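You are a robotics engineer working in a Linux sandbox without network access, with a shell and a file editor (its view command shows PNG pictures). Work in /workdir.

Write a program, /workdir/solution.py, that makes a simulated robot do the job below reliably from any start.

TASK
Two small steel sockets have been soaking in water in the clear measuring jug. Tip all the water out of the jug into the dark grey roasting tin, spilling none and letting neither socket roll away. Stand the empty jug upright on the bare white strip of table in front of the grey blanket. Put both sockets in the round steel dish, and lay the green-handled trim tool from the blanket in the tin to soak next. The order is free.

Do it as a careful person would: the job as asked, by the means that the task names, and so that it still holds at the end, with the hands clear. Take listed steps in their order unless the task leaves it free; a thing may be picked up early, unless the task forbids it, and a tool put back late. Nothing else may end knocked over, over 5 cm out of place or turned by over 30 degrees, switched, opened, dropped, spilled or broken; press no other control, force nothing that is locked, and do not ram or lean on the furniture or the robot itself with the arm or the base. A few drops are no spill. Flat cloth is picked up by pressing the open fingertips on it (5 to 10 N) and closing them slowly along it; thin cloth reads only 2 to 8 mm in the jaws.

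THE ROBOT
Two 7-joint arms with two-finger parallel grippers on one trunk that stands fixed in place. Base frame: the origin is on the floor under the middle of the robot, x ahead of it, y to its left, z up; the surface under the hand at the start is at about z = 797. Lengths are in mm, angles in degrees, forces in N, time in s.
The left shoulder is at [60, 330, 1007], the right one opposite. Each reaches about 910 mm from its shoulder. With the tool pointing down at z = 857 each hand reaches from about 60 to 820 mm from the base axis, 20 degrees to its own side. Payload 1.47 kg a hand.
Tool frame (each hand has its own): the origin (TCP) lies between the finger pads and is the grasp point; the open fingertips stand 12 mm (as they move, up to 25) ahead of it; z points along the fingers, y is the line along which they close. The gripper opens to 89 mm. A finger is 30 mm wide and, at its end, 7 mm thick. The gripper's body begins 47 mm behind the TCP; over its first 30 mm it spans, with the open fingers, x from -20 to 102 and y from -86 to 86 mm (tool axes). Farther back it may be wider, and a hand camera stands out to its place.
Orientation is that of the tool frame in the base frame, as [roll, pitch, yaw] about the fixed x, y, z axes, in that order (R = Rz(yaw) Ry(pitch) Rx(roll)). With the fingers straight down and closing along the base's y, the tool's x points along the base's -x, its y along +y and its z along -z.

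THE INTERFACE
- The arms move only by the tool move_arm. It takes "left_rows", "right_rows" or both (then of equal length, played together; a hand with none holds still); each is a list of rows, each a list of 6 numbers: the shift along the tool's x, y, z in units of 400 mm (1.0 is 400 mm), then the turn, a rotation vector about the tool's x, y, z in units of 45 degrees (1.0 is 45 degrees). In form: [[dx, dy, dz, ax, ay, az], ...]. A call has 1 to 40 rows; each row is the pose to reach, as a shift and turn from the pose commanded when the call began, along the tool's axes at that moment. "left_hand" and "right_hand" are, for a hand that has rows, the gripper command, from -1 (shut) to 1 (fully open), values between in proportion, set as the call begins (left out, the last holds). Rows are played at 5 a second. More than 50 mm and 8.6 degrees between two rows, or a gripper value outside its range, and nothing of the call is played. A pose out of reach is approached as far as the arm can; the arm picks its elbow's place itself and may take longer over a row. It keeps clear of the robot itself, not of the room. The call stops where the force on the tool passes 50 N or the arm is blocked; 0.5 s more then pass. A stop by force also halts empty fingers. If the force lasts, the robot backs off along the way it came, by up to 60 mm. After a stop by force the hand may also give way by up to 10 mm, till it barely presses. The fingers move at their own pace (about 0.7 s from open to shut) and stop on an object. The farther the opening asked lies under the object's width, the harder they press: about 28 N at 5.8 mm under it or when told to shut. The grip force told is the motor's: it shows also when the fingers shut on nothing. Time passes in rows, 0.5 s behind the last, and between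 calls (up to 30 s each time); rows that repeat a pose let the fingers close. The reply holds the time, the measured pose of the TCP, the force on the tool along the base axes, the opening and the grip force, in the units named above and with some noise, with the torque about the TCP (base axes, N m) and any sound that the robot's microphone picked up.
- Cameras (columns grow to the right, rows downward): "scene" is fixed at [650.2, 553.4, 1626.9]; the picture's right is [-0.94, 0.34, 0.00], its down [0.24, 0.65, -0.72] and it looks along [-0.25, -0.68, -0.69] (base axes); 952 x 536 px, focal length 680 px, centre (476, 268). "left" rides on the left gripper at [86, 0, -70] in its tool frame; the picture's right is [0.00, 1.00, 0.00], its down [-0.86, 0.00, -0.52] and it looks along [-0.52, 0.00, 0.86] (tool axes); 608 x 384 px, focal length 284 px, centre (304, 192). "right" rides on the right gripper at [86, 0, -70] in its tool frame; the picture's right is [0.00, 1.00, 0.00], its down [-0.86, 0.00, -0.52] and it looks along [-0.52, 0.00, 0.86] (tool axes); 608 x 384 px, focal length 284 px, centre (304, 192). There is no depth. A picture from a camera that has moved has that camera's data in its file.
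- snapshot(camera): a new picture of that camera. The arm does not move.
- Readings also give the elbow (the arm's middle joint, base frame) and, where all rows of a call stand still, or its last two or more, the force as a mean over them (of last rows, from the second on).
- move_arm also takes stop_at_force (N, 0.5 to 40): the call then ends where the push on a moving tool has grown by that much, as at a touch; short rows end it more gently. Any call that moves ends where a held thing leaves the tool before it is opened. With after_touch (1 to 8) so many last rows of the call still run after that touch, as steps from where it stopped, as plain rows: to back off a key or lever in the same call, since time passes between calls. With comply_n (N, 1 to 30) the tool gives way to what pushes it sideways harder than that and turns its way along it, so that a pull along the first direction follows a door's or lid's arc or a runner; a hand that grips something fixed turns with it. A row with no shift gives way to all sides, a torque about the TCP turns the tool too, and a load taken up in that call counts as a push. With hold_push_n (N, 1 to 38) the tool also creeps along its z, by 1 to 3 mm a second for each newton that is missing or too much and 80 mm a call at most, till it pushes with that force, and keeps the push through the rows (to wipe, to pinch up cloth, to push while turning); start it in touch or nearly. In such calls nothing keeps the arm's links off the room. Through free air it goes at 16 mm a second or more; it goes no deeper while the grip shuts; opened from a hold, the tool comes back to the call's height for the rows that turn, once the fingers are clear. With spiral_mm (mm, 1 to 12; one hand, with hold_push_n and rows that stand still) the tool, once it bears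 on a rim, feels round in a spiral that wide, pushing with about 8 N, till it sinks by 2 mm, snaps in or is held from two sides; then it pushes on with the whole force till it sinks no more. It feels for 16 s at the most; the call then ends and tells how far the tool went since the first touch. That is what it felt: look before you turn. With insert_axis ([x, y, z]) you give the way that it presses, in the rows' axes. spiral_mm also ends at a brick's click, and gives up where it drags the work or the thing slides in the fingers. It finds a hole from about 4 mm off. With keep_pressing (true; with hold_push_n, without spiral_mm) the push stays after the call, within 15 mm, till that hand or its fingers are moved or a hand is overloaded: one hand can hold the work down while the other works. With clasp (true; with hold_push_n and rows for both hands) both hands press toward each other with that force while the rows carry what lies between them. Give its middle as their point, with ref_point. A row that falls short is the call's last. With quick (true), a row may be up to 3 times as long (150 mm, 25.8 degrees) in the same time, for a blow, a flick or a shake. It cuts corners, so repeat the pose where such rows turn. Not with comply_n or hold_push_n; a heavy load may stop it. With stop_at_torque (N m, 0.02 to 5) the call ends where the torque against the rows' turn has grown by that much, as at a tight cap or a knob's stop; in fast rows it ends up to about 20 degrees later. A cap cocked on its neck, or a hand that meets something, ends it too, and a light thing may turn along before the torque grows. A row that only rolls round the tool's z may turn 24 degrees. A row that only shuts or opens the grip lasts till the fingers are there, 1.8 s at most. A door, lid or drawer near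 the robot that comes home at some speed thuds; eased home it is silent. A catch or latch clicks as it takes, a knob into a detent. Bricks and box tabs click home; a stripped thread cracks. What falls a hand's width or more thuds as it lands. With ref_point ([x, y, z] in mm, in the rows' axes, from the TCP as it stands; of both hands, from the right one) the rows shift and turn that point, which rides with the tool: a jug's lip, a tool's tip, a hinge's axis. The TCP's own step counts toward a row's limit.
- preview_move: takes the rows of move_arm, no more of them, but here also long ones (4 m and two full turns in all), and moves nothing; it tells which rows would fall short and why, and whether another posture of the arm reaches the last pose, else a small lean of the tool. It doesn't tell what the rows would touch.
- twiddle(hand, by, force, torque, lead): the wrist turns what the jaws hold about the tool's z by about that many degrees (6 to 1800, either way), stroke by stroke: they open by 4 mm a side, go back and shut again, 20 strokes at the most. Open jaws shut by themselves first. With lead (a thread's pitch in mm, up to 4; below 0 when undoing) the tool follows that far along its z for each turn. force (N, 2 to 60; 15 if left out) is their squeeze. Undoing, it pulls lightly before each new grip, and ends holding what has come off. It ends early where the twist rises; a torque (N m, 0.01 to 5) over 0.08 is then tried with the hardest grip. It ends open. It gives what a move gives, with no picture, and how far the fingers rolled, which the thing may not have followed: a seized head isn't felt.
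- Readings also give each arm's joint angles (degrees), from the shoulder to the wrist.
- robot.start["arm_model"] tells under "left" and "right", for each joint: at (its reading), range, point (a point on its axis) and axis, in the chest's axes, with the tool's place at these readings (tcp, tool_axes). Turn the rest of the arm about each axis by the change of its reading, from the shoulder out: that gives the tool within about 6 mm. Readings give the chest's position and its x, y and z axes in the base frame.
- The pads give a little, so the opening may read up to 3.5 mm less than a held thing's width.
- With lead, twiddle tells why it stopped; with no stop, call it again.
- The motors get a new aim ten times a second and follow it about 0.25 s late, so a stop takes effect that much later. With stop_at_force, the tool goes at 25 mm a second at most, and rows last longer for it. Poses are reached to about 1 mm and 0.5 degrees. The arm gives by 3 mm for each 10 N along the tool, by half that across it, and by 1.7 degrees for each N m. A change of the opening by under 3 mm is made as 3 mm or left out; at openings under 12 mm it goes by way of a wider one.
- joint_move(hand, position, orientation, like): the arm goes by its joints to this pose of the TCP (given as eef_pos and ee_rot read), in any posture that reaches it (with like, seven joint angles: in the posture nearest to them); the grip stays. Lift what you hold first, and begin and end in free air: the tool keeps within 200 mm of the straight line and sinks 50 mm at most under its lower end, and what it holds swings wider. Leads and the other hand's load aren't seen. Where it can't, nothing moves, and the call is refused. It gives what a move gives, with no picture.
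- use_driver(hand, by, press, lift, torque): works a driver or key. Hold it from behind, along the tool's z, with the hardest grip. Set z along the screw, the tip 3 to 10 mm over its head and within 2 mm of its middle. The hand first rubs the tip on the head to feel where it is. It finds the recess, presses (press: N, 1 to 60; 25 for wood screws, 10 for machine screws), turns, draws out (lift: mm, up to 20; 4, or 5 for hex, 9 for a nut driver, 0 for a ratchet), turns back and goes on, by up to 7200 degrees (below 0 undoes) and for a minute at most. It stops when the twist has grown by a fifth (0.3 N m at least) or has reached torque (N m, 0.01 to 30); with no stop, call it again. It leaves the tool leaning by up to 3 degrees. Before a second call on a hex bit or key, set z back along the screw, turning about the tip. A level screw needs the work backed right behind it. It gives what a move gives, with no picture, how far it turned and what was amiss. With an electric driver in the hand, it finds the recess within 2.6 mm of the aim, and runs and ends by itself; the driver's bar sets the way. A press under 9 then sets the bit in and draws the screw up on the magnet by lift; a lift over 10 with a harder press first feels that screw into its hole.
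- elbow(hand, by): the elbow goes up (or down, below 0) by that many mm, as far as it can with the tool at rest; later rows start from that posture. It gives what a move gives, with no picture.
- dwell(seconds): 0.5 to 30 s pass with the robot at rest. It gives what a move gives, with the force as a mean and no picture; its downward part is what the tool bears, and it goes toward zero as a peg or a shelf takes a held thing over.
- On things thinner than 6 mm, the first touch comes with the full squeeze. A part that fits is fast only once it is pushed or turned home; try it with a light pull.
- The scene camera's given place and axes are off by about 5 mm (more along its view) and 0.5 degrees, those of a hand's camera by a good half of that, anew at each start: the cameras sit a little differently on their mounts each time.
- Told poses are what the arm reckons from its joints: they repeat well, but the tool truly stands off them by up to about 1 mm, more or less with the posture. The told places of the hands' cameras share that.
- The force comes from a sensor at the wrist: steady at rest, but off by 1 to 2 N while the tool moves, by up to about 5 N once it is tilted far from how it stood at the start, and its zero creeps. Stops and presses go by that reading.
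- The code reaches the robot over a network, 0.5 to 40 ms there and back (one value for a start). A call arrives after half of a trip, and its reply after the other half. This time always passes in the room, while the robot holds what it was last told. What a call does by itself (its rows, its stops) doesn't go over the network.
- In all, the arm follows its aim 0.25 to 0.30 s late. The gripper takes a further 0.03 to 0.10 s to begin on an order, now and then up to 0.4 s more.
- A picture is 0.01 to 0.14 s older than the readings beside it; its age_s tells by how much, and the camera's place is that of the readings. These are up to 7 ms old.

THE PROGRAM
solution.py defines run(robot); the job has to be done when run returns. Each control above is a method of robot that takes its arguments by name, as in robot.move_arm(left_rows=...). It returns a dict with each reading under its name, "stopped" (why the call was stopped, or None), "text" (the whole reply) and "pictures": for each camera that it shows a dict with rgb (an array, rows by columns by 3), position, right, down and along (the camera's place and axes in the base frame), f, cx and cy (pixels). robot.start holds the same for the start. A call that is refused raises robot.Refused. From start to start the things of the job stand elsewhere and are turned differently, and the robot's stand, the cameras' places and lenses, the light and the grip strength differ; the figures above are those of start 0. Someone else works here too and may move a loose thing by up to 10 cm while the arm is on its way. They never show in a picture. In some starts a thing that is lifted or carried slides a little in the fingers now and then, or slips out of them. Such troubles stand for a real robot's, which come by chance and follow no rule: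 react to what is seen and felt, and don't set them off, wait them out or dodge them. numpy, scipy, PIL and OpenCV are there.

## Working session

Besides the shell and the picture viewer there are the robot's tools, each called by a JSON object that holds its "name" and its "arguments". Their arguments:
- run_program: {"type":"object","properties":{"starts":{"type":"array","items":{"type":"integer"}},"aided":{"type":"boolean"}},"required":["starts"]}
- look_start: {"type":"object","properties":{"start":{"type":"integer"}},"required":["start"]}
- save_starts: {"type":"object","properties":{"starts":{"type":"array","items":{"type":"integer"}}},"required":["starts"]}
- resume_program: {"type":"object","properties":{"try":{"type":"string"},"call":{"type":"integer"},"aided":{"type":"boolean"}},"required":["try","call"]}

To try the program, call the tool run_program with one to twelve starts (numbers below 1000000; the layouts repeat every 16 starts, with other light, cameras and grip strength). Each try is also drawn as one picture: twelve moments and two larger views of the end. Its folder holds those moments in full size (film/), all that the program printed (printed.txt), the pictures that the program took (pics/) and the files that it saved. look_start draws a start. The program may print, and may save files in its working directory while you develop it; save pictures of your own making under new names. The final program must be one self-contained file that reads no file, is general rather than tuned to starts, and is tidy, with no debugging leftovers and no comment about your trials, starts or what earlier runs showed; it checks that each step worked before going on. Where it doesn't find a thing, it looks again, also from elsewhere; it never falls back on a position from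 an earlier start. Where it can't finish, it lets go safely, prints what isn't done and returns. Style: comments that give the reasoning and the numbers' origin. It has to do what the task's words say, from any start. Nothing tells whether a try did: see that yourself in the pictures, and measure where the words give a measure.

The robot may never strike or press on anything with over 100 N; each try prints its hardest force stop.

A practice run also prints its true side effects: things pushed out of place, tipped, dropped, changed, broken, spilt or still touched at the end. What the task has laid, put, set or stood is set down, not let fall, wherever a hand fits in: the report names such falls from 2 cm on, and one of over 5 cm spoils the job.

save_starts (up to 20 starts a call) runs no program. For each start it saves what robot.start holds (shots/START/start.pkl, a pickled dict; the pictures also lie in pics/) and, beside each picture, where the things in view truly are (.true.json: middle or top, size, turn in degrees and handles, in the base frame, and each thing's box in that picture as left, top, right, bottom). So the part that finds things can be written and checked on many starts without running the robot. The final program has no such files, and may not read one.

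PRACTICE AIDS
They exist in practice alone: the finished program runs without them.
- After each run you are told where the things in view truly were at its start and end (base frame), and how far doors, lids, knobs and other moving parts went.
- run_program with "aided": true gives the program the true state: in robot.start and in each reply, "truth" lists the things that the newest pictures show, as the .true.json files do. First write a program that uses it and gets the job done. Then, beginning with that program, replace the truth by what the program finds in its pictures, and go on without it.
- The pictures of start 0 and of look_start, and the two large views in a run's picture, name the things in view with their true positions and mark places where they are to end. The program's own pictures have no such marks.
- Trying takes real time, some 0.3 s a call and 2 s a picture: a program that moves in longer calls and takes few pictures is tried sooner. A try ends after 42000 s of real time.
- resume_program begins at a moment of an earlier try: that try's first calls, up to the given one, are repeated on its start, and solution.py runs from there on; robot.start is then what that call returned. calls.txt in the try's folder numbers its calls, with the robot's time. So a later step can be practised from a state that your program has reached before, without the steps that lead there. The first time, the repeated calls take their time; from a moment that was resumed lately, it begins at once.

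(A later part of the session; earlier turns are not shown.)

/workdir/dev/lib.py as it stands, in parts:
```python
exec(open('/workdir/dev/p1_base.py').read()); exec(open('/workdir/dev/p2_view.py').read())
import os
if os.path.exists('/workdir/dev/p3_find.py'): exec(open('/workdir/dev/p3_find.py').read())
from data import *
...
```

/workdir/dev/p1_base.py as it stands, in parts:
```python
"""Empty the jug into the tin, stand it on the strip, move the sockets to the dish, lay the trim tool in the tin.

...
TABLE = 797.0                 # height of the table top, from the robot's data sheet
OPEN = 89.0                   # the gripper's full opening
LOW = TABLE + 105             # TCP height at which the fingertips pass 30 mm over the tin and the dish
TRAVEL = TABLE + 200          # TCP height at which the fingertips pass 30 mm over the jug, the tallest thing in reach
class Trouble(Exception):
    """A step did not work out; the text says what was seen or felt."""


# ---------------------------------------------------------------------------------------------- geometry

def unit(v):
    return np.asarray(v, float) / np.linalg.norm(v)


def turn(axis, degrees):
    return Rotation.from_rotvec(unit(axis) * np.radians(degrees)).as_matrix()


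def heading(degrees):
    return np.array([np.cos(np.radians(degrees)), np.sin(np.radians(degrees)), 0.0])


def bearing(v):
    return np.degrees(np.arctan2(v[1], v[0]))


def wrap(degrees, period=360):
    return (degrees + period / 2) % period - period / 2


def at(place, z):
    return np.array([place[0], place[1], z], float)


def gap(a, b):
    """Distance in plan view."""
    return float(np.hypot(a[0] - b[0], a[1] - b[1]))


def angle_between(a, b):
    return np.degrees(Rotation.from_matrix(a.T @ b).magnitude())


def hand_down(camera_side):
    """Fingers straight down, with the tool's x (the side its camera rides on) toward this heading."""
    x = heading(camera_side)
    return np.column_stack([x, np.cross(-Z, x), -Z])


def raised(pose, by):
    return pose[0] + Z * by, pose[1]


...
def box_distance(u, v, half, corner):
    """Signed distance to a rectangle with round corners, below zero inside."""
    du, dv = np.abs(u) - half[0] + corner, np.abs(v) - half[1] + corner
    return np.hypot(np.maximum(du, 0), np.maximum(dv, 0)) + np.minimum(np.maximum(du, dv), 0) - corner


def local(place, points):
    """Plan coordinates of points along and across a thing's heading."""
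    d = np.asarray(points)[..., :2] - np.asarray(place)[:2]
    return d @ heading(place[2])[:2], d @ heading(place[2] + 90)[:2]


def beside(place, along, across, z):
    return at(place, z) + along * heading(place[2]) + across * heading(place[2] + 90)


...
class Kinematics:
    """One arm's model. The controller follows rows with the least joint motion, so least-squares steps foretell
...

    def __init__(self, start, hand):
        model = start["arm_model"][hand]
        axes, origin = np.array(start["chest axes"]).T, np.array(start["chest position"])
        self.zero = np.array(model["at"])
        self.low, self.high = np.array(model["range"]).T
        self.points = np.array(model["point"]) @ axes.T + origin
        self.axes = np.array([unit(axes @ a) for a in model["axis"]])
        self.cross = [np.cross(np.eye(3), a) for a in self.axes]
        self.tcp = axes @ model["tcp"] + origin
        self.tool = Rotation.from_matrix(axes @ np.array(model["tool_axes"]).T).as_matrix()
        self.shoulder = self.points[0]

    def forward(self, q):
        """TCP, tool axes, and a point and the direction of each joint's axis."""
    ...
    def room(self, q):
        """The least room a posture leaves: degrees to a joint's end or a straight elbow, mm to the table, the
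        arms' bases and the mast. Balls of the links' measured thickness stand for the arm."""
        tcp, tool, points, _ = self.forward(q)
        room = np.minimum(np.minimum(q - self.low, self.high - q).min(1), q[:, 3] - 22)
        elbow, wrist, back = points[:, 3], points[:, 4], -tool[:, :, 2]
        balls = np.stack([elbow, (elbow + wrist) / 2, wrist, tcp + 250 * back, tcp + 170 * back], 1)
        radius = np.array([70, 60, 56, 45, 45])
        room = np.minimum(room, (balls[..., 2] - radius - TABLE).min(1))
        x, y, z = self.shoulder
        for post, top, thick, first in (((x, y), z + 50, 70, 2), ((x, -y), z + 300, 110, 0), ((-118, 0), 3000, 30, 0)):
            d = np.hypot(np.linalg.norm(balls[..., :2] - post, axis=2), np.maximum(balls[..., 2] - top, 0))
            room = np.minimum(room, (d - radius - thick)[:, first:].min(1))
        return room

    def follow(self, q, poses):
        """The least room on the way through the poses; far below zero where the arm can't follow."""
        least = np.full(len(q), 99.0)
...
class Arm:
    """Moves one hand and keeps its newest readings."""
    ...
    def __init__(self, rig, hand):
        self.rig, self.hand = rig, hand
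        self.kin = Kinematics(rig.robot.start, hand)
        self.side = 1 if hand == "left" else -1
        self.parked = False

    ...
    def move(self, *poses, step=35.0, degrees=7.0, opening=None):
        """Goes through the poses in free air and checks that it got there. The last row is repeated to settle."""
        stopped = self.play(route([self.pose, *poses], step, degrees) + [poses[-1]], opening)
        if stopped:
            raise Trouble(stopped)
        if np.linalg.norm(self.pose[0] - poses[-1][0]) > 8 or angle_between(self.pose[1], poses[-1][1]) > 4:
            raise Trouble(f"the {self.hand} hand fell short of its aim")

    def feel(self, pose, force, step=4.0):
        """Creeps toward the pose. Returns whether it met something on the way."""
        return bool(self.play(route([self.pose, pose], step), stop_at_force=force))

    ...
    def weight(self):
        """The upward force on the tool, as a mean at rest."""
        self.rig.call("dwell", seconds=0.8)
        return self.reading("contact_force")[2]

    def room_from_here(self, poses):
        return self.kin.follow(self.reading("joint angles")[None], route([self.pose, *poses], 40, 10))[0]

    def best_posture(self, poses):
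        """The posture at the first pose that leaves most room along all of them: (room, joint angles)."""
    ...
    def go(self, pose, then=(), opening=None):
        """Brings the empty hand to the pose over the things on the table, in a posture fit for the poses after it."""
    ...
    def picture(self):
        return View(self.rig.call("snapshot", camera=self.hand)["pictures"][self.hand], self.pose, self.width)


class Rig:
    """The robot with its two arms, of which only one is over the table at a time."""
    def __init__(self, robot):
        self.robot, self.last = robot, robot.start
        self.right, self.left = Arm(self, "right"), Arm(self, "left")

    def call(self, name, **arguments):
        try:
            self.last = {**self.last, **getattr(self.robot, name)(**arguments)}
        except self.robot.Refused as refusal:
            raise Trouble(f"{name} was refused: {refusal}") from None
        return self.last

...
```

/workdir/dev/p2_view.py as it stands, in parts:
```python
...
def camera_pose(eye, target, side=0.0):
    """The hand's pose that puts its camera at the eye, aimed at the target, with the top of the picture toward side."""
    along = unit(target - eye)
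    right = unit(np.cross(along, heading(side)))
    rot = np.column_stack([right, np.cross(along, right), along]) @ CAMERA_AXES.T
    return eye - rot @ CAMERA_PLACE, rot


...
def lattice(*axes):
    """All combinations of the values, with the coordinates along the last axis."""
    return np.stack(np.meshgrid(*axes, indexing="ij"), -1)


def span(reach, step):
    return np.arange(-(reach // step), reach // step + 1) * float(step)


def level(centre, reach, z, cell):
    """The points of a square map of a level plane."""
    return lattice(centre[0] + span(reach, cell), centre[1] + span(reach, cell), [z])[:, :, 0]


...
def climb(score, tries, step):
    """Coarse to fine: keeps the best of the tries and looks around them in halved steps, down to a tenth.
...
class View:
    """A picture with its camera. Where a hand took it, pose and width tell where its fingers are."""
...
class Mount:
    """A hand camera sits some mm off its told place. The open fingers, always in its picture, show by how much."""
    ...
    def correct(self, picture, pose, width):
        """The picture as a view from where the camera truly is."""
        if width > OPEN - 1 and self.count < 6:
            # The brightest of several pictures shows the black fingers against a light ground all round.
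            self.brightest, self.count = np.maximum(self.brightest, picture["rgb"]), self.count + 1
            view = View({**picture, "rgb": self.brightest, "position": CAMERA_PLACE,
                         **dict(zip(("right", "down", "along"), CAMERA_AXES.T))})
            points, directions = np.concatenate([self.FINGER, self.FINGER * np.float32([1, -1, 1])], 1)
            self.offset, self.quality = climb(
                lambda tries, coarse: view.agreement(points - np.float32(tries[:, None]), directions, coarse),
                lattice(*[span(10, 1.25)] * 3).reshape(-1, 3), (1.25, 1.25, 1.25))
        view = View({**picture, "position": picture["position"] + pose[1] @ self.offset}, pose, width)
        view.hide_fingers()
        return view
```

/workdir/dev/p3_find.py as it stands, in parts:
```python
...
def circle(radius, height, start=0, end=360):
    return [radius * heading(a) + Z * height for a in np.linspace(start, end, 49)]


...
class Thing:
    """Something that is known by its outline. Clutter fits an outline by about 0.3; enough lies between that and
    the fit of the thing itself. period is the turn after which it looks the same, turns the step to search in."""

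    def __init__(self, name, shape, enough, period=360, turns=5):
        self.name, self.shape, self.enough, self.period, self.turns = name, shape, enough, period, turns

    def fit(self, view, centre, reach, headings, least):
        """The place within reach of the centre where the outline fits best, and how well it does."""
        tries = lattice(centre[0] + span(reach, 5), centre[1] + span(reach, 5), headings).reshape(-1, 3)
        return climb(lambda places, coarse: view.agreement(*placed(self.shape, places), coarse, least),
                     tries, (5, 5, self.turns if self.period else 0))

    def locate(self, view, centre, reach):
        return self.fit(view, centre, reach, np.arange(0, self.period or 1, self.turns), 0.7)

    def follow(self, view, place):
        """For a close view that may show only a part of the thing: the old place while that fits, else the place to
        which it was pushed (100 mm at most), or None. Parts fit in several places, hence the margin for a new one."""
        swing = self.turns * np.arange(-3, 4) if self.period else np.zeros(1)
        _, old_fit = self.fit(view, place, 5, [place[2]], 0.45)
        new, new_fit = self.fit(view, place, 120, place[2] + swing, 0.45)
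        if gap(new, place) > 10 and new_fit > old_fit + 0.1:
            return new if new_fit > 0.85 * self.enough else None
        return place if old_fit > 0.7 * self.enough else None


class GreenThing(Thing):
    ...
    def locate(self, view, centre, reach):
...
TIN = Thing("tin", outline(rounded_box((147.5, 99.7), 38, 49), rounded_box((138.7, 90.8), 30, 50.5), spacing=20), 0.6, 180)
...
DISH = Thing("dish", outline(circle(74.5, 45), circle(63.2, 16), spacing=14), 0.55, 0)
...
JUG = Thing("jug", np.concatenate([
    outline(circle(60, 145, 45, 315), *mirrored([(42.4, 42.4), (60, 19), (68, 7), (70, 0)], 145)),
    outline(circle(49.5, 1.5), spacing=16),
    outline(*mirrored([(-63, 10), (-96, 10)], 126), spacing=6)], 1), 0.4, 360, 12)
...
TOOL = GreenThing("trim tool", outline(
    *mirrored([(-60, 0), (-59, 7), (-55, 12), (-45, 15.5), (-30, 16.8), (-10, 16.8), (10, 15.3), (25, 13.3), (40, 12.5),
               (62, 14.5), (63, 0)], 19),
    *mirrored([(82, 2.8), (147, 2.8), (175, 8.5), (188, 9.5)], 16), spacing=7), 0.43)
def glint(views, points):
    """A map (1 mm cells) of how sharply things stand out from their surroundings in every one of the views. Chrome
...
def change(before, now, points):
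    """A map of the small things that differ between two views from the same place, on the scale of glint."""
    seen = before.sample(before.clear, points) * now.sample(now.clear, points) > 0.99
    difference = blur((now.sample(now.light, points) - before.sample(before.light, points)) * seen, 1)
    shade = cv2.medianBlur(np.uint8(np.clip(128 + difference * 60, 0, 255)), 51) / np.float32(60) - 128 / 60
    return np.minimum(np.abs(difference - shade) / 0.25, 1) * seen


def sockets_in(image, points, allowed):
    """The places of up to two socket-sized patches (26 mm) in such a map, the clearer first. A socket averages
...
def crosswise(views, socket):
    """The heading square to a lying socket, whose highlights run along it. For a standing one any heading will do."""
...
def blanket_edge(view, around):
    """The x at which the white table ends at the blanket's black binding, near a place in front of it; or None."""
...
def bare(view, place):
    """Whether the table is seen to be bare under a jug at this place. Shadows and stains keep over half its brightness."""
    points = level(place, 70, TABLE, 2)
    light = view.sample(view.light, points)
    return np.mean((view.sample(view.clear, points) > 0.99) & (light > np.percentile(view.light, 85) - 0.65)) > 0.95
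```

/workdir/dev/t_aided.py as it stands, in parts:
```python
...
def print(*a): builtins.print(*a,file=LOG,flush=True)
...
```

```bash
cd /workdir/dev; python - <<'EOF'
s=open('p1_base.py').read()
s=s.replace('''    """A step did not work out; the text says what was seen or felt."""

''','''    """A step did not work out; the text says what was seen or felt."""


class Missing(Trouble):
    """A thing was not found, although it was looked for from several places."""

''')
s=s.replace('''def hand_down(camera_side):
    """Fingers straight down, with the tool's x (the side its camera rides on) toward this heading."""
    x = heading(camera_side)
    return np.column_stack([x, np.cross(-Z, x), -Z])
''','''def hand_down(side, lean=0):
    """Fingers down, with the tool's x (where its camera rides) toward this heading. Leaning them that way adds reach."""
    x, y = heading(side), heading(side - 90)
    return turn(y, lean) @ np.column_stack([x, y, -Z])
''')
s=s.replace('''    def __init__(self, start, hand):
        model''','''    def __init__(self, start, hand, standing):
        model''')
s=s.replace('''        self.shoulder = self.points[0]
''','''        self.shoulder = self.points[0]
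        self.standing = standing
''')
s=s.replace('''mm to the table, the
        arms' bases and the mast. Balls''','''mm to the table, the
        arms' bases, the mast and what stands on the table. Balls''')
s=s.replace('''        for post, top, thick, first in (((x, y), z + 50, 70, 2), ((x, -y), z + 300, 110, 0), ((-118, 0), 3000, 30, 0)):
            d = np.hypot(np.linalg.norm(balls[..., :2] - post, axis=2), np.maximum(balls[..., 2] - top, 0))
            room = np.minimum(room, (d - radius - thick)[:, first:].min(1))
''','''        for post, top, thick, first in (((x, y), z + 50, 70, 2), ((x, -y), z + 300, 110, 0), ((-118, 0), 3000, 30, 0)):
            d = np.hypot(np.linalg.norm(balls[..., :2] - post, axis=2), np.maximum(balls[..., 2] - top, 0))
            room = np.minimum(room, (d - radius - thick)[:, first:].min(1))
        for thing, place in self.standing.items():
            d = np.hypot(np.maximum(thing.distance(place, balls), 0), np.maximum(balls[..., 2] - TABLE - thing.height, 0))
            room = np.minimum(room, (d - radius + 10).min(1))      # the balls are 10 mm fatter than the links
''')
s=s.replace('''        self.kin = Kinematics(rig.robot.start, hand)
''','''        self.kin = Kinematics(rig.robot.start, hand, rig.places)
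        self.mount = Mount()
        self.mount.correct(rig.robot.start["pictures"][hand], self.pose, self.width)
''')
s=s.replace('''        return View(self.rig.call("snapshot", camera=self.hand)["pictures"][self.hand], self.pose, self.width)''','''        return self.mount.correct(self.rig.call("snapshot", camera=self.hand)["pictures"][self.hand], self.pose, self.width)''')
s=s.replace('''        self.robot, self.last = robot, robot.start
''','''        self.robot, self.last = robot, robot.start
        self.places = {}                # where each thing on the table was last seen
''')
s=s.rstrip('\n')+'''

    def choose(self, ways, arms):
        """The first arm and way (a list of poses) with ample room, else the pair with the most."""
        best = -np.inf, None, None
        for arm in arms:
            for way in ways(arm):
                room = arm.best_posture(way)[0]
                if room > Arm.AMPLE - 4:
                    return arm, way
                best = max(best, (room, arm, way), key=lambda option: option[0])
        if best[0] < Arm.ROOM:
            raise Trouble("no arm has room for the way ahead")
        return best[1:]


'''
open('p1_base.py','w').write(s)
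s=open('p2_view.py').read()
s=s.replace("self.offset, self.quality = climb(","self.offset, _ = climb(").rstrip('\n')+'\n\n\n'
open('p2_view.py','w').write(s)
s=open('p3_find.py').read()
s=s.replace('''    the fit of the thing itself. period is the turn after which it looks the same, turns the step to search in."""

    def __init__(self, name, shape, enough, period=360, turns=5):
        self.name, self.shape, self.enough, self.period, self.turns = name, shape, enough, period, turns
''','''    the fit of the thing itself. period is the turn after which it looks the same, turns the step to search in."""

    def __init__(self, name, shape, enough, period=360, turns=5):
        self.name, self.shape, self.enough, self.period, self.turns = name, shape, enough, period, turns
        self.low, self.high = shape[0].min(0), shape[0].max(0)
        self.height = self.high[2]

    def distance(self, place, points):
        """How far points lie from the thing in plan view, below zero inside it."""
        (u, v), half = local(place, points), (self.high - self.low)[:2] / 2
        return box_distance(u - self.low[0] - half[0], v, half, 0.4 * half[1] if self.period else half[1])
''')
open('p3_find.py','w').write(s.rstrip('\n')+'\n\n\n')
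EOF
cat > p4_job.py <<'EOF'
# ---------------------------------------------------------------------------------------------- grips and ways

# The jug is taken from above, one finger inside its wall and one outside its handle, which lie 50 mm apart. The two
# pads bear over their whole length, so it can't swing in the grip, and the hand stays over the water when it is tipped.
JUG_GRIP = np.array([-76.0, 0, 108])                          # leaves 10 mm between the rim and the gripper's body
JUG_HAND = turn(Y, -3.5) @ np.column_stack([-Y, -X, -Z])      # parallel to the jug's flared wall
JUG_LIP = np.array([71.0, 0, 145])
SLIDE = 22            # a held thing may have crept this far out of the fingers
SOCKET_GRIP = 27      # TCP over a socket's floor: the closing fingertips then stay 3 mm over it
TIN_FLOOR, DISH_FLOOR = TABLE + 3, TABLE + 16
TOOL_GRIP = TABLE + 31      # the fingertips reach 10 mm below the middle of the handle


def jug_held(foot, rot):
    return foot + rot @ JUG_GRIP, rot @ JUG_HAND


def jug_upright(place, height=0):
    return jug_held(at(place, TABLE + height), turn(Z, place[2]))


def jug_tipped(tin, toward, tilt, ahead, clear):
    """The hand's pose with the jug tipped toward a heading, its lip so far ahead of the tin's middle, and so high
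    that the jug, slid or not, stays that clear of the tin."""
    body = np.array([p for h in np.linspace(-SLIDE, 145, 12) for p in circle(50 + max(h, 0) / 14.5, h)] + [JUG_LIP])
    rot = turn(heading(toward + 90), tilt) @ turn(Z, toward)
    lip = at(tin, 0) + heading(toward) * ahead
    points = (body - JUG_LIP) @ rot.T + lip
    # The tin's wall rises 2 mm for each mm outward; it is taken as 11 mm nearer, for the error of the tin's place.
    wall = np.clip(TABLE + 50 + 2 * box_distance(*local(tin, points), (127, 81), 30), TIN_FLOOR, TABLE + 50)
    return jug_held(lip + Z * (wall + clear - points[:, 2]).max() - rot @ JUG_LIP, rot)


def pouring_ways(tin):
    """Ways to pour along the tin, each from a pose to look from, through TILTS, to the jug upright again.
    The water runs from about 70 degrees on. The sockets slide at about 104; by then the lip is drawn back and low,
    so that they drop little and have the tin's length to stop in."""
    for toward in wrap(tin[2] - 90, 180) + 90 + np.array([0, -12, 12, -180]):
        down = [jug_tipped(tin, toward, tilt, np.interp(tilt, [88, 100], [45, -25]),
                           np.interp(tilt, [0, 35, 55, 106, 118], [55, 15, 12, 12, 50])) for tilt in TILTS]
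        up = [jug_tipped(tin, toward, tilt, 0, 40) for tilt in (100, 80, 60, 40, 20)]
        yield [(down[0][0] + [15, 0, 40], down[0][1]), *down, *up, down[0]]


TILTS = (0, 20, 35, 45, 55, 62, 69, 76, 82, 88, 94, 100, 106, 112, 118)


def socket_grips(socket, across, floor, room, jug, refused):
    """Grips (pose, opening) for a socket, the best first. room(points) tells how far points are from what is around.
    The socket is up to 36 mm across and its place is known to 7 mm, hence the wide opening where there is room."""
    options = []
    for side in range(-180, 180, 15):
        for opening in (54, 44):
            pose = at(socket, floor + SOCKET_GRIP), hand_down(side)
            pads = lattice((-15, 0, 15), np.outer((-1, 1), (opening / 2, opening / 2 + 8)).ravel(), [0]) @ pose[1].T + pose[0]
            body = lattice((-45, 30, 110), (-70, 0, 70), [0]) @ pose[1].T + pose[0]
            clear = min(room(pads).min(), 7, 7 if jug is None else JUG.distance(jug, body).min())
            # A lying socket is held best square to its axis; the wrist has most room with the camera outward.
            merit = clear + 3 * (opening == 54) - 4 * abs(np.sin(np.radians(side + 90 - across))) - abs(side) / 50
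            merit -= sum(12 for tried in refused if gap(tried[0], socket) < 15 and angle_between(tried[1], pose[1]) < 25)
            options.append((merit, pose, opening))
    return [option[1:] for option in sorted(options, key=lambda option: -option[0])[:6]]


def dish_ways(dish, others, shoulder):
    """Ways to set a socket down in the dish, as far from its wall and the others (offsets from its middle) as can be."""
    side = bearing(dish - shoulder)
    spots = lattice(span(36, 4), span(24, 4)).reshape(-1, 2)
    # The socket and the opened fingers cover 34 by 62 mm. The first socket leaves room for the second.
    clear = 63 - np.linalg.norm(np.abs(spots) + (17, 31), axis=1)
    for other in others or [-36 * heading(side)]:
        clear = np.minimum(clear, box_distance(*(local((0, 0, side), other) - spots).T, (17, 31), 5) - 17)
    spot = beside((*dish[:2], side), *spots[clear.argmax()], DISH_FLOOR + SOCKET_GRIP)
    for lean in (0, 12, 24, 36):
        yield [raised((spot, hand_down(side, lean)), 75), (spot, hand_down(side, lean))]


def laying_ways(tin, now, lean):
    """Ways to lay the trim tool in the tin, the least turn from its heading now first. It is 249 mm long and the
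    tin's floor 236 by 150, so it has to lie 24 degrees askew; its middle is 64 mm from the grip."""
    for toward in sorted(tin[2] + np.array([-24, 24, 156, 204]), key=lambda toward: abs(wrap(toward - now))):
        pose = beside((*tin[:2], toward), -64, 0, TOOL_GRIP + lean / 8), hand_down(toward, lean)
        yield [raised(pose, 105), pose]


# ---------------------------------------------------------------------------------------------- the job

class Job:
    """Each step looks first. It returns True if it sees its work done; else it does a piece of it and is called again."""
    # From 430 mm up a picture covers about 900 by 400 mm. The first three cover the middle of the table, where the
    # arms work; the others are for a search.
    OVERVIEW = [(400, -200), (650, -100), (450, 200)]
    FURTHER = [(400, -550), (700, -400), (700, 200), (400, 480), (300, 0)]

    def __init__(self, robot):
        self.rig = Rig(robot)
        self.places, self.arms = self.rig.places, (self.rig.right, self.rig.left)
        self.overview, self.first_places = [], {}
        self.blanket = None             # x of the blanket's front edge
        self.pours, self.empty, self.stood, self.laid = 0, False, False, False
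        self.delivered = []             # where sockets were set down, from the dish's middle
        self.refused = []               # grips that came to nothing
        self.held = None                # arm, thing, pose and opening to put it back with
        self.slipped_at = None

    # ---- looking

    def look(self, target, height, offset=(0, 0)):
        """A picture from above, with the target a little over its middle, where the fingers hide nothing."""
        def ways(arm):
            out = unit(at(at(target, 0) - arm.kin.shoulder, 0))
            for shift in (0, 40, -40, 80, -80, -160):
                for side in (0, 30, -30, 60, -60):
                    eye = at(target, height) + at(offset, 0) + out * shift
                    pose = camera_pose(eye, at(target, TABLE) - 35 * heading(side), side)
                    yield [raised(pose, max(TRAVEL - pose[0][2], 0)), pose]
        arm, way = self.rig.choose(ways, self.arms)
        arm.go(way[-1], opening=OPEN)
        return arm.picture()

    def survey(self):
        self.overview = [self.look(target, TABLE + 430) for target in self.OVERVIEW]
        for thing in (TIN, DISH, JUG, TOOL):
            fits = [thing.locate(view, target, 300) for view, target in zip(self.overview, self.OVERVIEW)]
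            place, fit = max(fits, key=lambda fit: fit[1])
            if fit > 0.85 * thing.enough:
                self.places[thing] = place
        self.first_places = dict(self.places)
        return True

    def guesses(self, thing):
        """Where a thing was last seen, and then wherever a search of the table shows something like it."""
        if thing in self.places:
            yield self.places[thing]
        for target in self.OVERVIEW + self.FURTHER:
            place, fit = thing.locate(self.look(target, TABLE + 430), target, 300)
            if fit > 0.85 * thing.enough:
                yield place

    def find(self, thing, height=TABLE + 340, offset=(0, 0)):
        """A thing's place now, taken from a picture that has it near the middle, and that picture."""
        for guess in self.guesses(thing):
            for _ in range(3):
                view = self.look(guess, height, offset)
                place, fit = thing.locate(view, guess, 130)
                if fit < 0.85 * thing.enough:
                    break
                if fit > thing.enough and gap(place, guess) < 40:
                    self.places[thing] = place
                    return place, view
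                guess = place
        self.places.pop(thing, None)
        raise Missing(f"the {thing.name} was not found")

    def confirm(self, arm, thing):
        """The last look before a grip: the thing may have been moved while the hand was on its way."""
        place = thing.follow(arm.picture(), self.places[thing])
        if place is not self.places[thing]:
            if place is not None:
                self.places[thing] = place
            raise Trouble(f"the {thing.name} is not where it was")

    # ---- handling

    def take(self, arm, thing, grip, opening, widths, lift):
        """From just over the grip: feels its way down, shuts, checks the width of what it has, and lifts."""
        above = arm.pose
        touched = arm.feel(grip, 5, 5)
        blocked = touched and arm.pose[0][2] > grip[0][2] + 5
        if touched and not blocked:
            arm.move(raised(arm.pose, 2))
        width = None if blocked else arm.grip(0)
        if blocked or not widths[0] < width < widths[1]:
            self.refused.append(grip)
            arm.grip(opening)
            arm.move(above, step=15)
            raise Trouble("the fingers met something on the way down" if blocked else f"the fingers shut to {width:.0f} mm")
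        self.held = arm, thing, arm.pose, opening
        self.places.pop(thing, None)
        arm.move(raised(grip, lift), step=15)

    def bring(self, arm, goal, ways):
        """Carries what the hand holds over a goal, following it if it has been moved. Returns the way on from there."""
        for _ in range(4):
            place = self.places[goal]
            way = max(ways(place), key=lambda way: min(arm.room_from_here(way), Arm.AMPLE - 4))
            if arm.room_from_here(way) < Arm.ROOM:
                raise Trouble(f"the {goal.name} is out of this posture's reach")
            arm.move(way[0], step=22, degrees=5)
            found = goal.follow(arm.picture(), place)
            if found is None:
                # Higher up, and with the camera swung forward, the picture takes in more.
                p, r = way[0]
                arm.move((p + Z * 70, turn(r[:, 1], 15) @ r), step=22, degrees=5)
                found = goal.follow(arm.picture(), place)
                if found is None:
                    raise Trouble(f"the {goal.name} is not where it was")
            if found is place:
                return way
            self.places[goal] = found
        raise Trouble(f"the {goal.name} doesn't stay in one place")

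    def set_down(self, arm, pose, opening):
        """Lowers what the hand holds until it is borne, opens and rises. It may hang lower than when it was taken."""
        arm.move(raised(pose, SLIDE + 20), step=20)
        for _ in range(3):
            before = arm.pose[0][2]
            touched = arm.feel(raised(pose, -10), 3, 2.5)
            height = arm.pose[0][2] - pose[0][2]
            # An early touch may be a sagging end or the sensor's noise; it is firm when going on gains nothing.
            if not touched or height < 4 or before - arm.pose[0][2] < 3:
                break
        if arm.width < 12:
            raise Trouble("the held thing left the fingers")
        if not touched or height > SLIDE + 14:
            raise Trouble(f"the held thing was not borne where it should be, but {height:.0f} mm off that height")
        arm.grip(opening or arm.width + 14)
        self.held = None
        arm.move(raised(pose, 80), step=20)

    def let_go(self):
        """After trouble: puts back what the hand still holds, or notes where it lost it."""
        if self.held is None:
            return
        arm, thing, home, opening = self.held
        if arm.width > 12:
            try:
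                arm.move(raised(arm.pose, 25), raised(home, 105), step=20, degrees=5)
                self.set_down(arm, home, opening)
            except Trouble:
                if arm.width > 12:
                    arm.feel((at(arm.pose[0], TABLE + 15), arm.pose[1]), 4, 3)
                    arm.grip(opening)
                    arm.move(raised(arm.pose, 80), step=20)
        self.held, self.slipped_at = None, arm.pose[0]
        if thing:
            self.places[thing] = np.array([*arm.pose[0][:2], 0])

    # ---- the jug

    def free_spots(self, side):
        """Bare places for the jug in the middle of the strip, to the left (1) or right (-1) of the tin.
        310 mm from the tin's middle, the jug leaves the hand room to work anywhere in the tin."""
        tin = self.places[TIN]
        for away in (380, 300, 460):
            target = (tin[0] if self.blanket is None else self.blanket - 150) + 20, tin[1] + side * away
            view = self.look(target, TABLE + 430)
            if side < 0:
                self.blanket = blanket_edge(view, target) or self.blanket
            if self.blanket is not None:
                # The strip is 300 mm wide between the table's edge and the blanket.
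                spots = [np.array([self.blanket - 150, tin[1] + side * d, 90]) for d in range(320, 521, 25)]
                spots = [spot for spot in spots if bare(view, spot)]
                if spots:
                    return spots
        raise Missing("no bare place was found on the strip")

    def standing_ways(self, spots):
        for spot in spots:
            if TIN.distance(self.places[TIN], spot) > 160:
                for toward in (spot[2], spot[2] + 30, spot[2] - 30):
                    yield [jug_upright((*spot[:2], toward), 100), jug_upright((*spot[:2], toward))]

    def pour(self, arm, unloaded):
        """Tips the held jug out into the tin. unloaded is the force reading of the empty hand."""
        for _ in range(2):
            way = self.bring(arm, TIN, pouring_ways)
            tipping, righting = way[1:1 + len(TILTS)], way[1 + len(TILTS):]
            # 6 degrees a second let the water run as a thin stream, and 3 let the sockets creep over the lip.
            for first, last, degrees in ((0, 45, 3), (55, 94, 1.25), (100, 106, 0.6), (112, 118, 1)):
                arm.move(*tipping[TILTS.index(first):TILTS.index(last) + 1], step=12, degrees=degrees)
            self.rig.call("dwell", seconds=2)
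            self.pours += 1
            arm.move(*righting, step=25, degrees=6)
            # The jug weighs 1.5 N, and 3 N or more with its water.
            if unloaded - arm.weight() < 2.4:
                break
        self.empty = True

    def jug_step(self):
        if self.stood:
            jug, view = self.find(JUG)
            inside = level(jug, 45, TABLE + 15, 1)
            if self.pours < 2 and not self.delivered and sockets_in(glint([view], inside), inside, JUG.distance(jug, inside) < -28):
                self.empty = False
            # Its foot is 100 mm wide; 75 mm from the strip's middle it is still 25 mm from either edge.
            if self.empty and abs(jug[0] - (self.blanket - 150)) < 75:
                return True
        self.stood = False
        tin, _ = self.find(TIN)
        spots = self.free_spots(-1)
        jug, _ = self.find(JUG)
        del self.places[JUG]            # it goes with the hand, so it is nothing to plan around
        picking = [jug_upright(jug, 70), jug_upright(jug), jug_upright(jug, 85)]
        try:
            middles = [[]] if self.empty else list(pouring_ways(tin))
            ends = list(self.standing_ways(spots))[:6]
            arm, way = self.rig.choose(lambda arm: (picking + middle + end for middle in middles for end in ends), self.arms[:1])
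            final = True
        except Trouble:
            # Beyond the right arm's reach: the left arm stands it next to the tin first.
            self.places[JUG] = jug
            spots = self.free_spots(1)
            del self.places[JUG]
            arm, way = self.rig.choose(lambda arm: (picking + end for end in self.standing_ways(spots)), self.arms[1:])
            final = False
        arm.go(way[0], then=way[1:], opening=78)
        self.places[JUG] = jug
        unloaded = arm.weight()
        self.confirm(arm, JUG)
        self.take(arm, JUG, way[1], 78, (44, 56), 85)
        if final and not self.empty:
            self.pour(arm, unloaded)
        ends = list(self.standing_ways(spots))
        end = max(ends, key=lambda end: min(arm.room_from_here(end), Arm.AMPLE - 4), default=None)
        if end is None or arm.room_from_here(end) < Arm.ROOM:
            raise Trouble("no bare place on the strip is within this posture's reach")
        arm.move(end[0], step=22, degrees=5)
        self.set_down(arm, end[1], 78)
        spout = end[1][1] @ JUG_HAND.T @ X
        self.places[JUG], self.stood = np.array([*(end[1][0] - spout * JUG_GRIP[0])[:2], bearing(spout)]), final
        return False

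    # ---- the sockets

    def close_look(self, place, floor, reach, allowed):
        """The sockets around a place and the heading square to each, from three sides."""
        offsets = [beside((0, 0, wrap(place[2] - 90, 180) + 90), *offset, 0) for offset in ((70, -20), (-70, -20), (0, 20))]
        views = [self.look(place, TABLE + 260, offset) for offset in offsets]
        points = level(place, reach, floor + 13, 1)
        return [(socket, crosswise(views, socket)) for socket in sockets_in(glint(views, points), points, allowed(points))]

    def strays(self):
        """Places on the open table where something of a socket's size lies that wasn't there at first."""
        around = self.places[TIN] if self.slipped_at is None else self.slipped_at
        points = level(around, 300, TABLE + 13, 1)
        # A tall thing hides table beside it in a picture, the more the taller it is.
        open_table = np.all([thing.distance(place, points) > thing.height / 4
                             for thing, place in [*self.places.items(), *self.first_places.items()]], 0)
        for target, before in zip(self.OVERVIEW, self.overview):
            yield from sockets_in(change(before, self.look(target, TABLE + 430), points), points, open_table)

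    def next_socket(self, dish, in_dish):
        """A socket that has yet to be set down in the dish: its place, the heading square to it, the height of its
        floor, and a function that gives the room around it."""
        def beside_others(wall, others):
            return lambda points: np.min([wall(points)] + [np.hypot(*local((*other[:2], 0), points)) - 16 for other, _ in others], 0)

        def tin_wall(points):
            return -box_distance(*local(tin, points), (120, 76), 20)

        def dish_wall(points):
            return -DISH.distance(dish, points) - 11

        def things(points):
            return np.min([thing.distance(place, points) for thing, place in self.places.items()], 0)

        tin, _ = self.find(TIN)
        found = [] if self.laid else self.close_look(tin, TIN_FLOOR, 160, lambda points: tin_wall(points) > 8)
        if found:
            return *found[0], TIN_FLOOR, beside_others(tin_wall, found[1:])
        if len(in_dish) > len(self.delivered) and self.slipped_at is not None:
            # One has fallen into the dish; it is the one that lies farthest from where a socket was set down.
            found = self.close_look(dish, DISH_FLOOR, 70, lambda points: dish_wall(points) > 12)
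            found.sort(key=lambda s: -min((gap(s[0], dish + spot) for spot in self.delivered), default=0))
            if len(found) > len(self.delivered):
                return *found[0], DISH_FLOOR, beside_others(dish_wall, found[1:])
        for stray in self.strays():
            found = self.close_look(at(stray, 0), TABLE + 2, 50, lambda points: np.linalg.norm(points - stray, axis=2) < 15)
            if found:
                return *found[0], TABLE + 2, things
        raise Missing("no further socket was found in the tin or on the table")

    def socket_step(self):
        # Seen at a slant, a standing socket shows its dark side against the dish's bright floor.
        dish, view = self.find(DISH, TABLE + 290, (-90, -50))
        points = level(dish, 70, DISH_FLOOR + 11, 1)
        inside = -DISH.distance(dish, points)
        in_dish = sockets_in(glint([view], points) * (inside > 16), points, inside > 24)
        if len(in_dish) == 2 and len(self.delivered) >= 2:
            return True
        socket, across, floor, room = self.next_socket(dish, in_dish)
        others = [at(other - dish, 0) for other in in_dish if gap(other, socket) > 20] if self.delivered or floor == DISH_FLOOR else []
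        grips = socket_grips(socket, across, floor, room, self.places.get(JUG), self.refused)
        arm, way = self.rig.choose(lambda arm: ([(at(socket, TRAVEL), grip[1]), grip, (at(socket, LOW + 10), grip[1]), *end]
                                                for grip, _ in grips for end in dish_ways(dish, others, arm.kin.shoulder)), self.arms)
        opening = next(opening for grip, opening in grips if grip is way[1])
        arm.go(raised(way[1], 60), then=way[1:], opening=opening)
        view, points = arm.picture(), level(socket, 50, socket[2], 1)
        pushed = TIN.follow(view, self.places[TIN]) if floor == TIN_FLOOR else None
        if (pushed is not None and pushed is not self.places[TIN]
                or not sockets_in(glint([view], points), points, np.linalg.norm(points - socket, axis=2) < 8)):
            raise Trouble("the socket is not where it was")
        self.take(arm, None, way[1], opening, (17, 39), LOW + 10 - way[1][0][2])
        end = self.bring(arm, DISH, lambda dish: dish_ways(dish, others, arm.kin.shoulder))
        self.set_down(arm, end[1], None)
        self.delivered.append(at(end[1][0] - self.places[DISH], 0))
        return False

    # ---- the trim tool

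    def tool_step(self):
        tin, _ = self.find(TIN)
        tool, _ = self.find(TOOL)
        ends = np.array([beside(tool, along, 0, 0) for along in (TOOL.low[0], TOOL.high[0])])
        if self.laid and TIN.distance(tin, ends).max() < -14:       # the rim is 9 mm wide
            return True
        self.laid = False
        grips = [(at(tool, TOOL_GRIP + lean / 8), hand_down(tool[2], lean)) for lean in (0, 15, 30)]
        arm, way = self.rig.choose(lambda arm: ([raised(grip, 60), grip, raised(grip, 105), *end] for grip, lean in zip(grips, (0, 15, 30))
                                                for end in laying_ways(tin, tool[2], lean)), self.arms)
        lean = np.degrees(np.arccos(min(-way[1][1][2, 2], 1)))
        arm.go(way[0], then=way[1:], opening=54)
        self.confirm(arm, TOOL)
        self.take(arm, TOOL, way[1], 54, (26, 38), 105)
        end = self.bring(arm, TIN, lambda tin: laying_ways(tin, tool[2], lean))
        self.set_down(arm, end[1], 50)
        self.places[TOOL], self.laid = np.array([*end[1][0][:2], bearing(end[1][1][:, 0])]), True
        return False

    # ---- the whole

    def attempt(self, step):
        """Repeats a step until it is done. Returns None, or the last trouble if it could not be done."""
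        last = "it did not hold"
        for _ in range(9):
            try:
                if step():
                    return None
            except Trouble as trouble:
                last = trouble
                print(f"At {self.rig.last['clock']:.0f} s: {trouble}")
                try:
                    self.let_go()
                except Trouble as further:
                    print(f"While letting go: {further}")
                if isinstance(trouble, Missing):
                    break
        return last


def run(robot):
    job = Job(robot)
    job.attempt(job.survey)
    steps = {"tip the jug out into the tin and stand it on the strip": job.jug_step,
             "put both sockets in the dish": job.socket_step,
             "lay the trim tool in the tin": job.tool_step}
    # The second round sees whether everything still holds, and mends what doesn't.
    for _ in range(2):
        troubles = {text: job.attempt(step) for text, step in steps.items()}
    for text, trouble in troubles.items():
        print(f"Not done: {text} ({trouble})" if trouble else f"Done: {text}")
EOF
cat p1_base.py p2_view.py p3_find.py p4_job.py > full.py; python -c "import full"; wc -l full.py
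```

```text
1078 full.py
```

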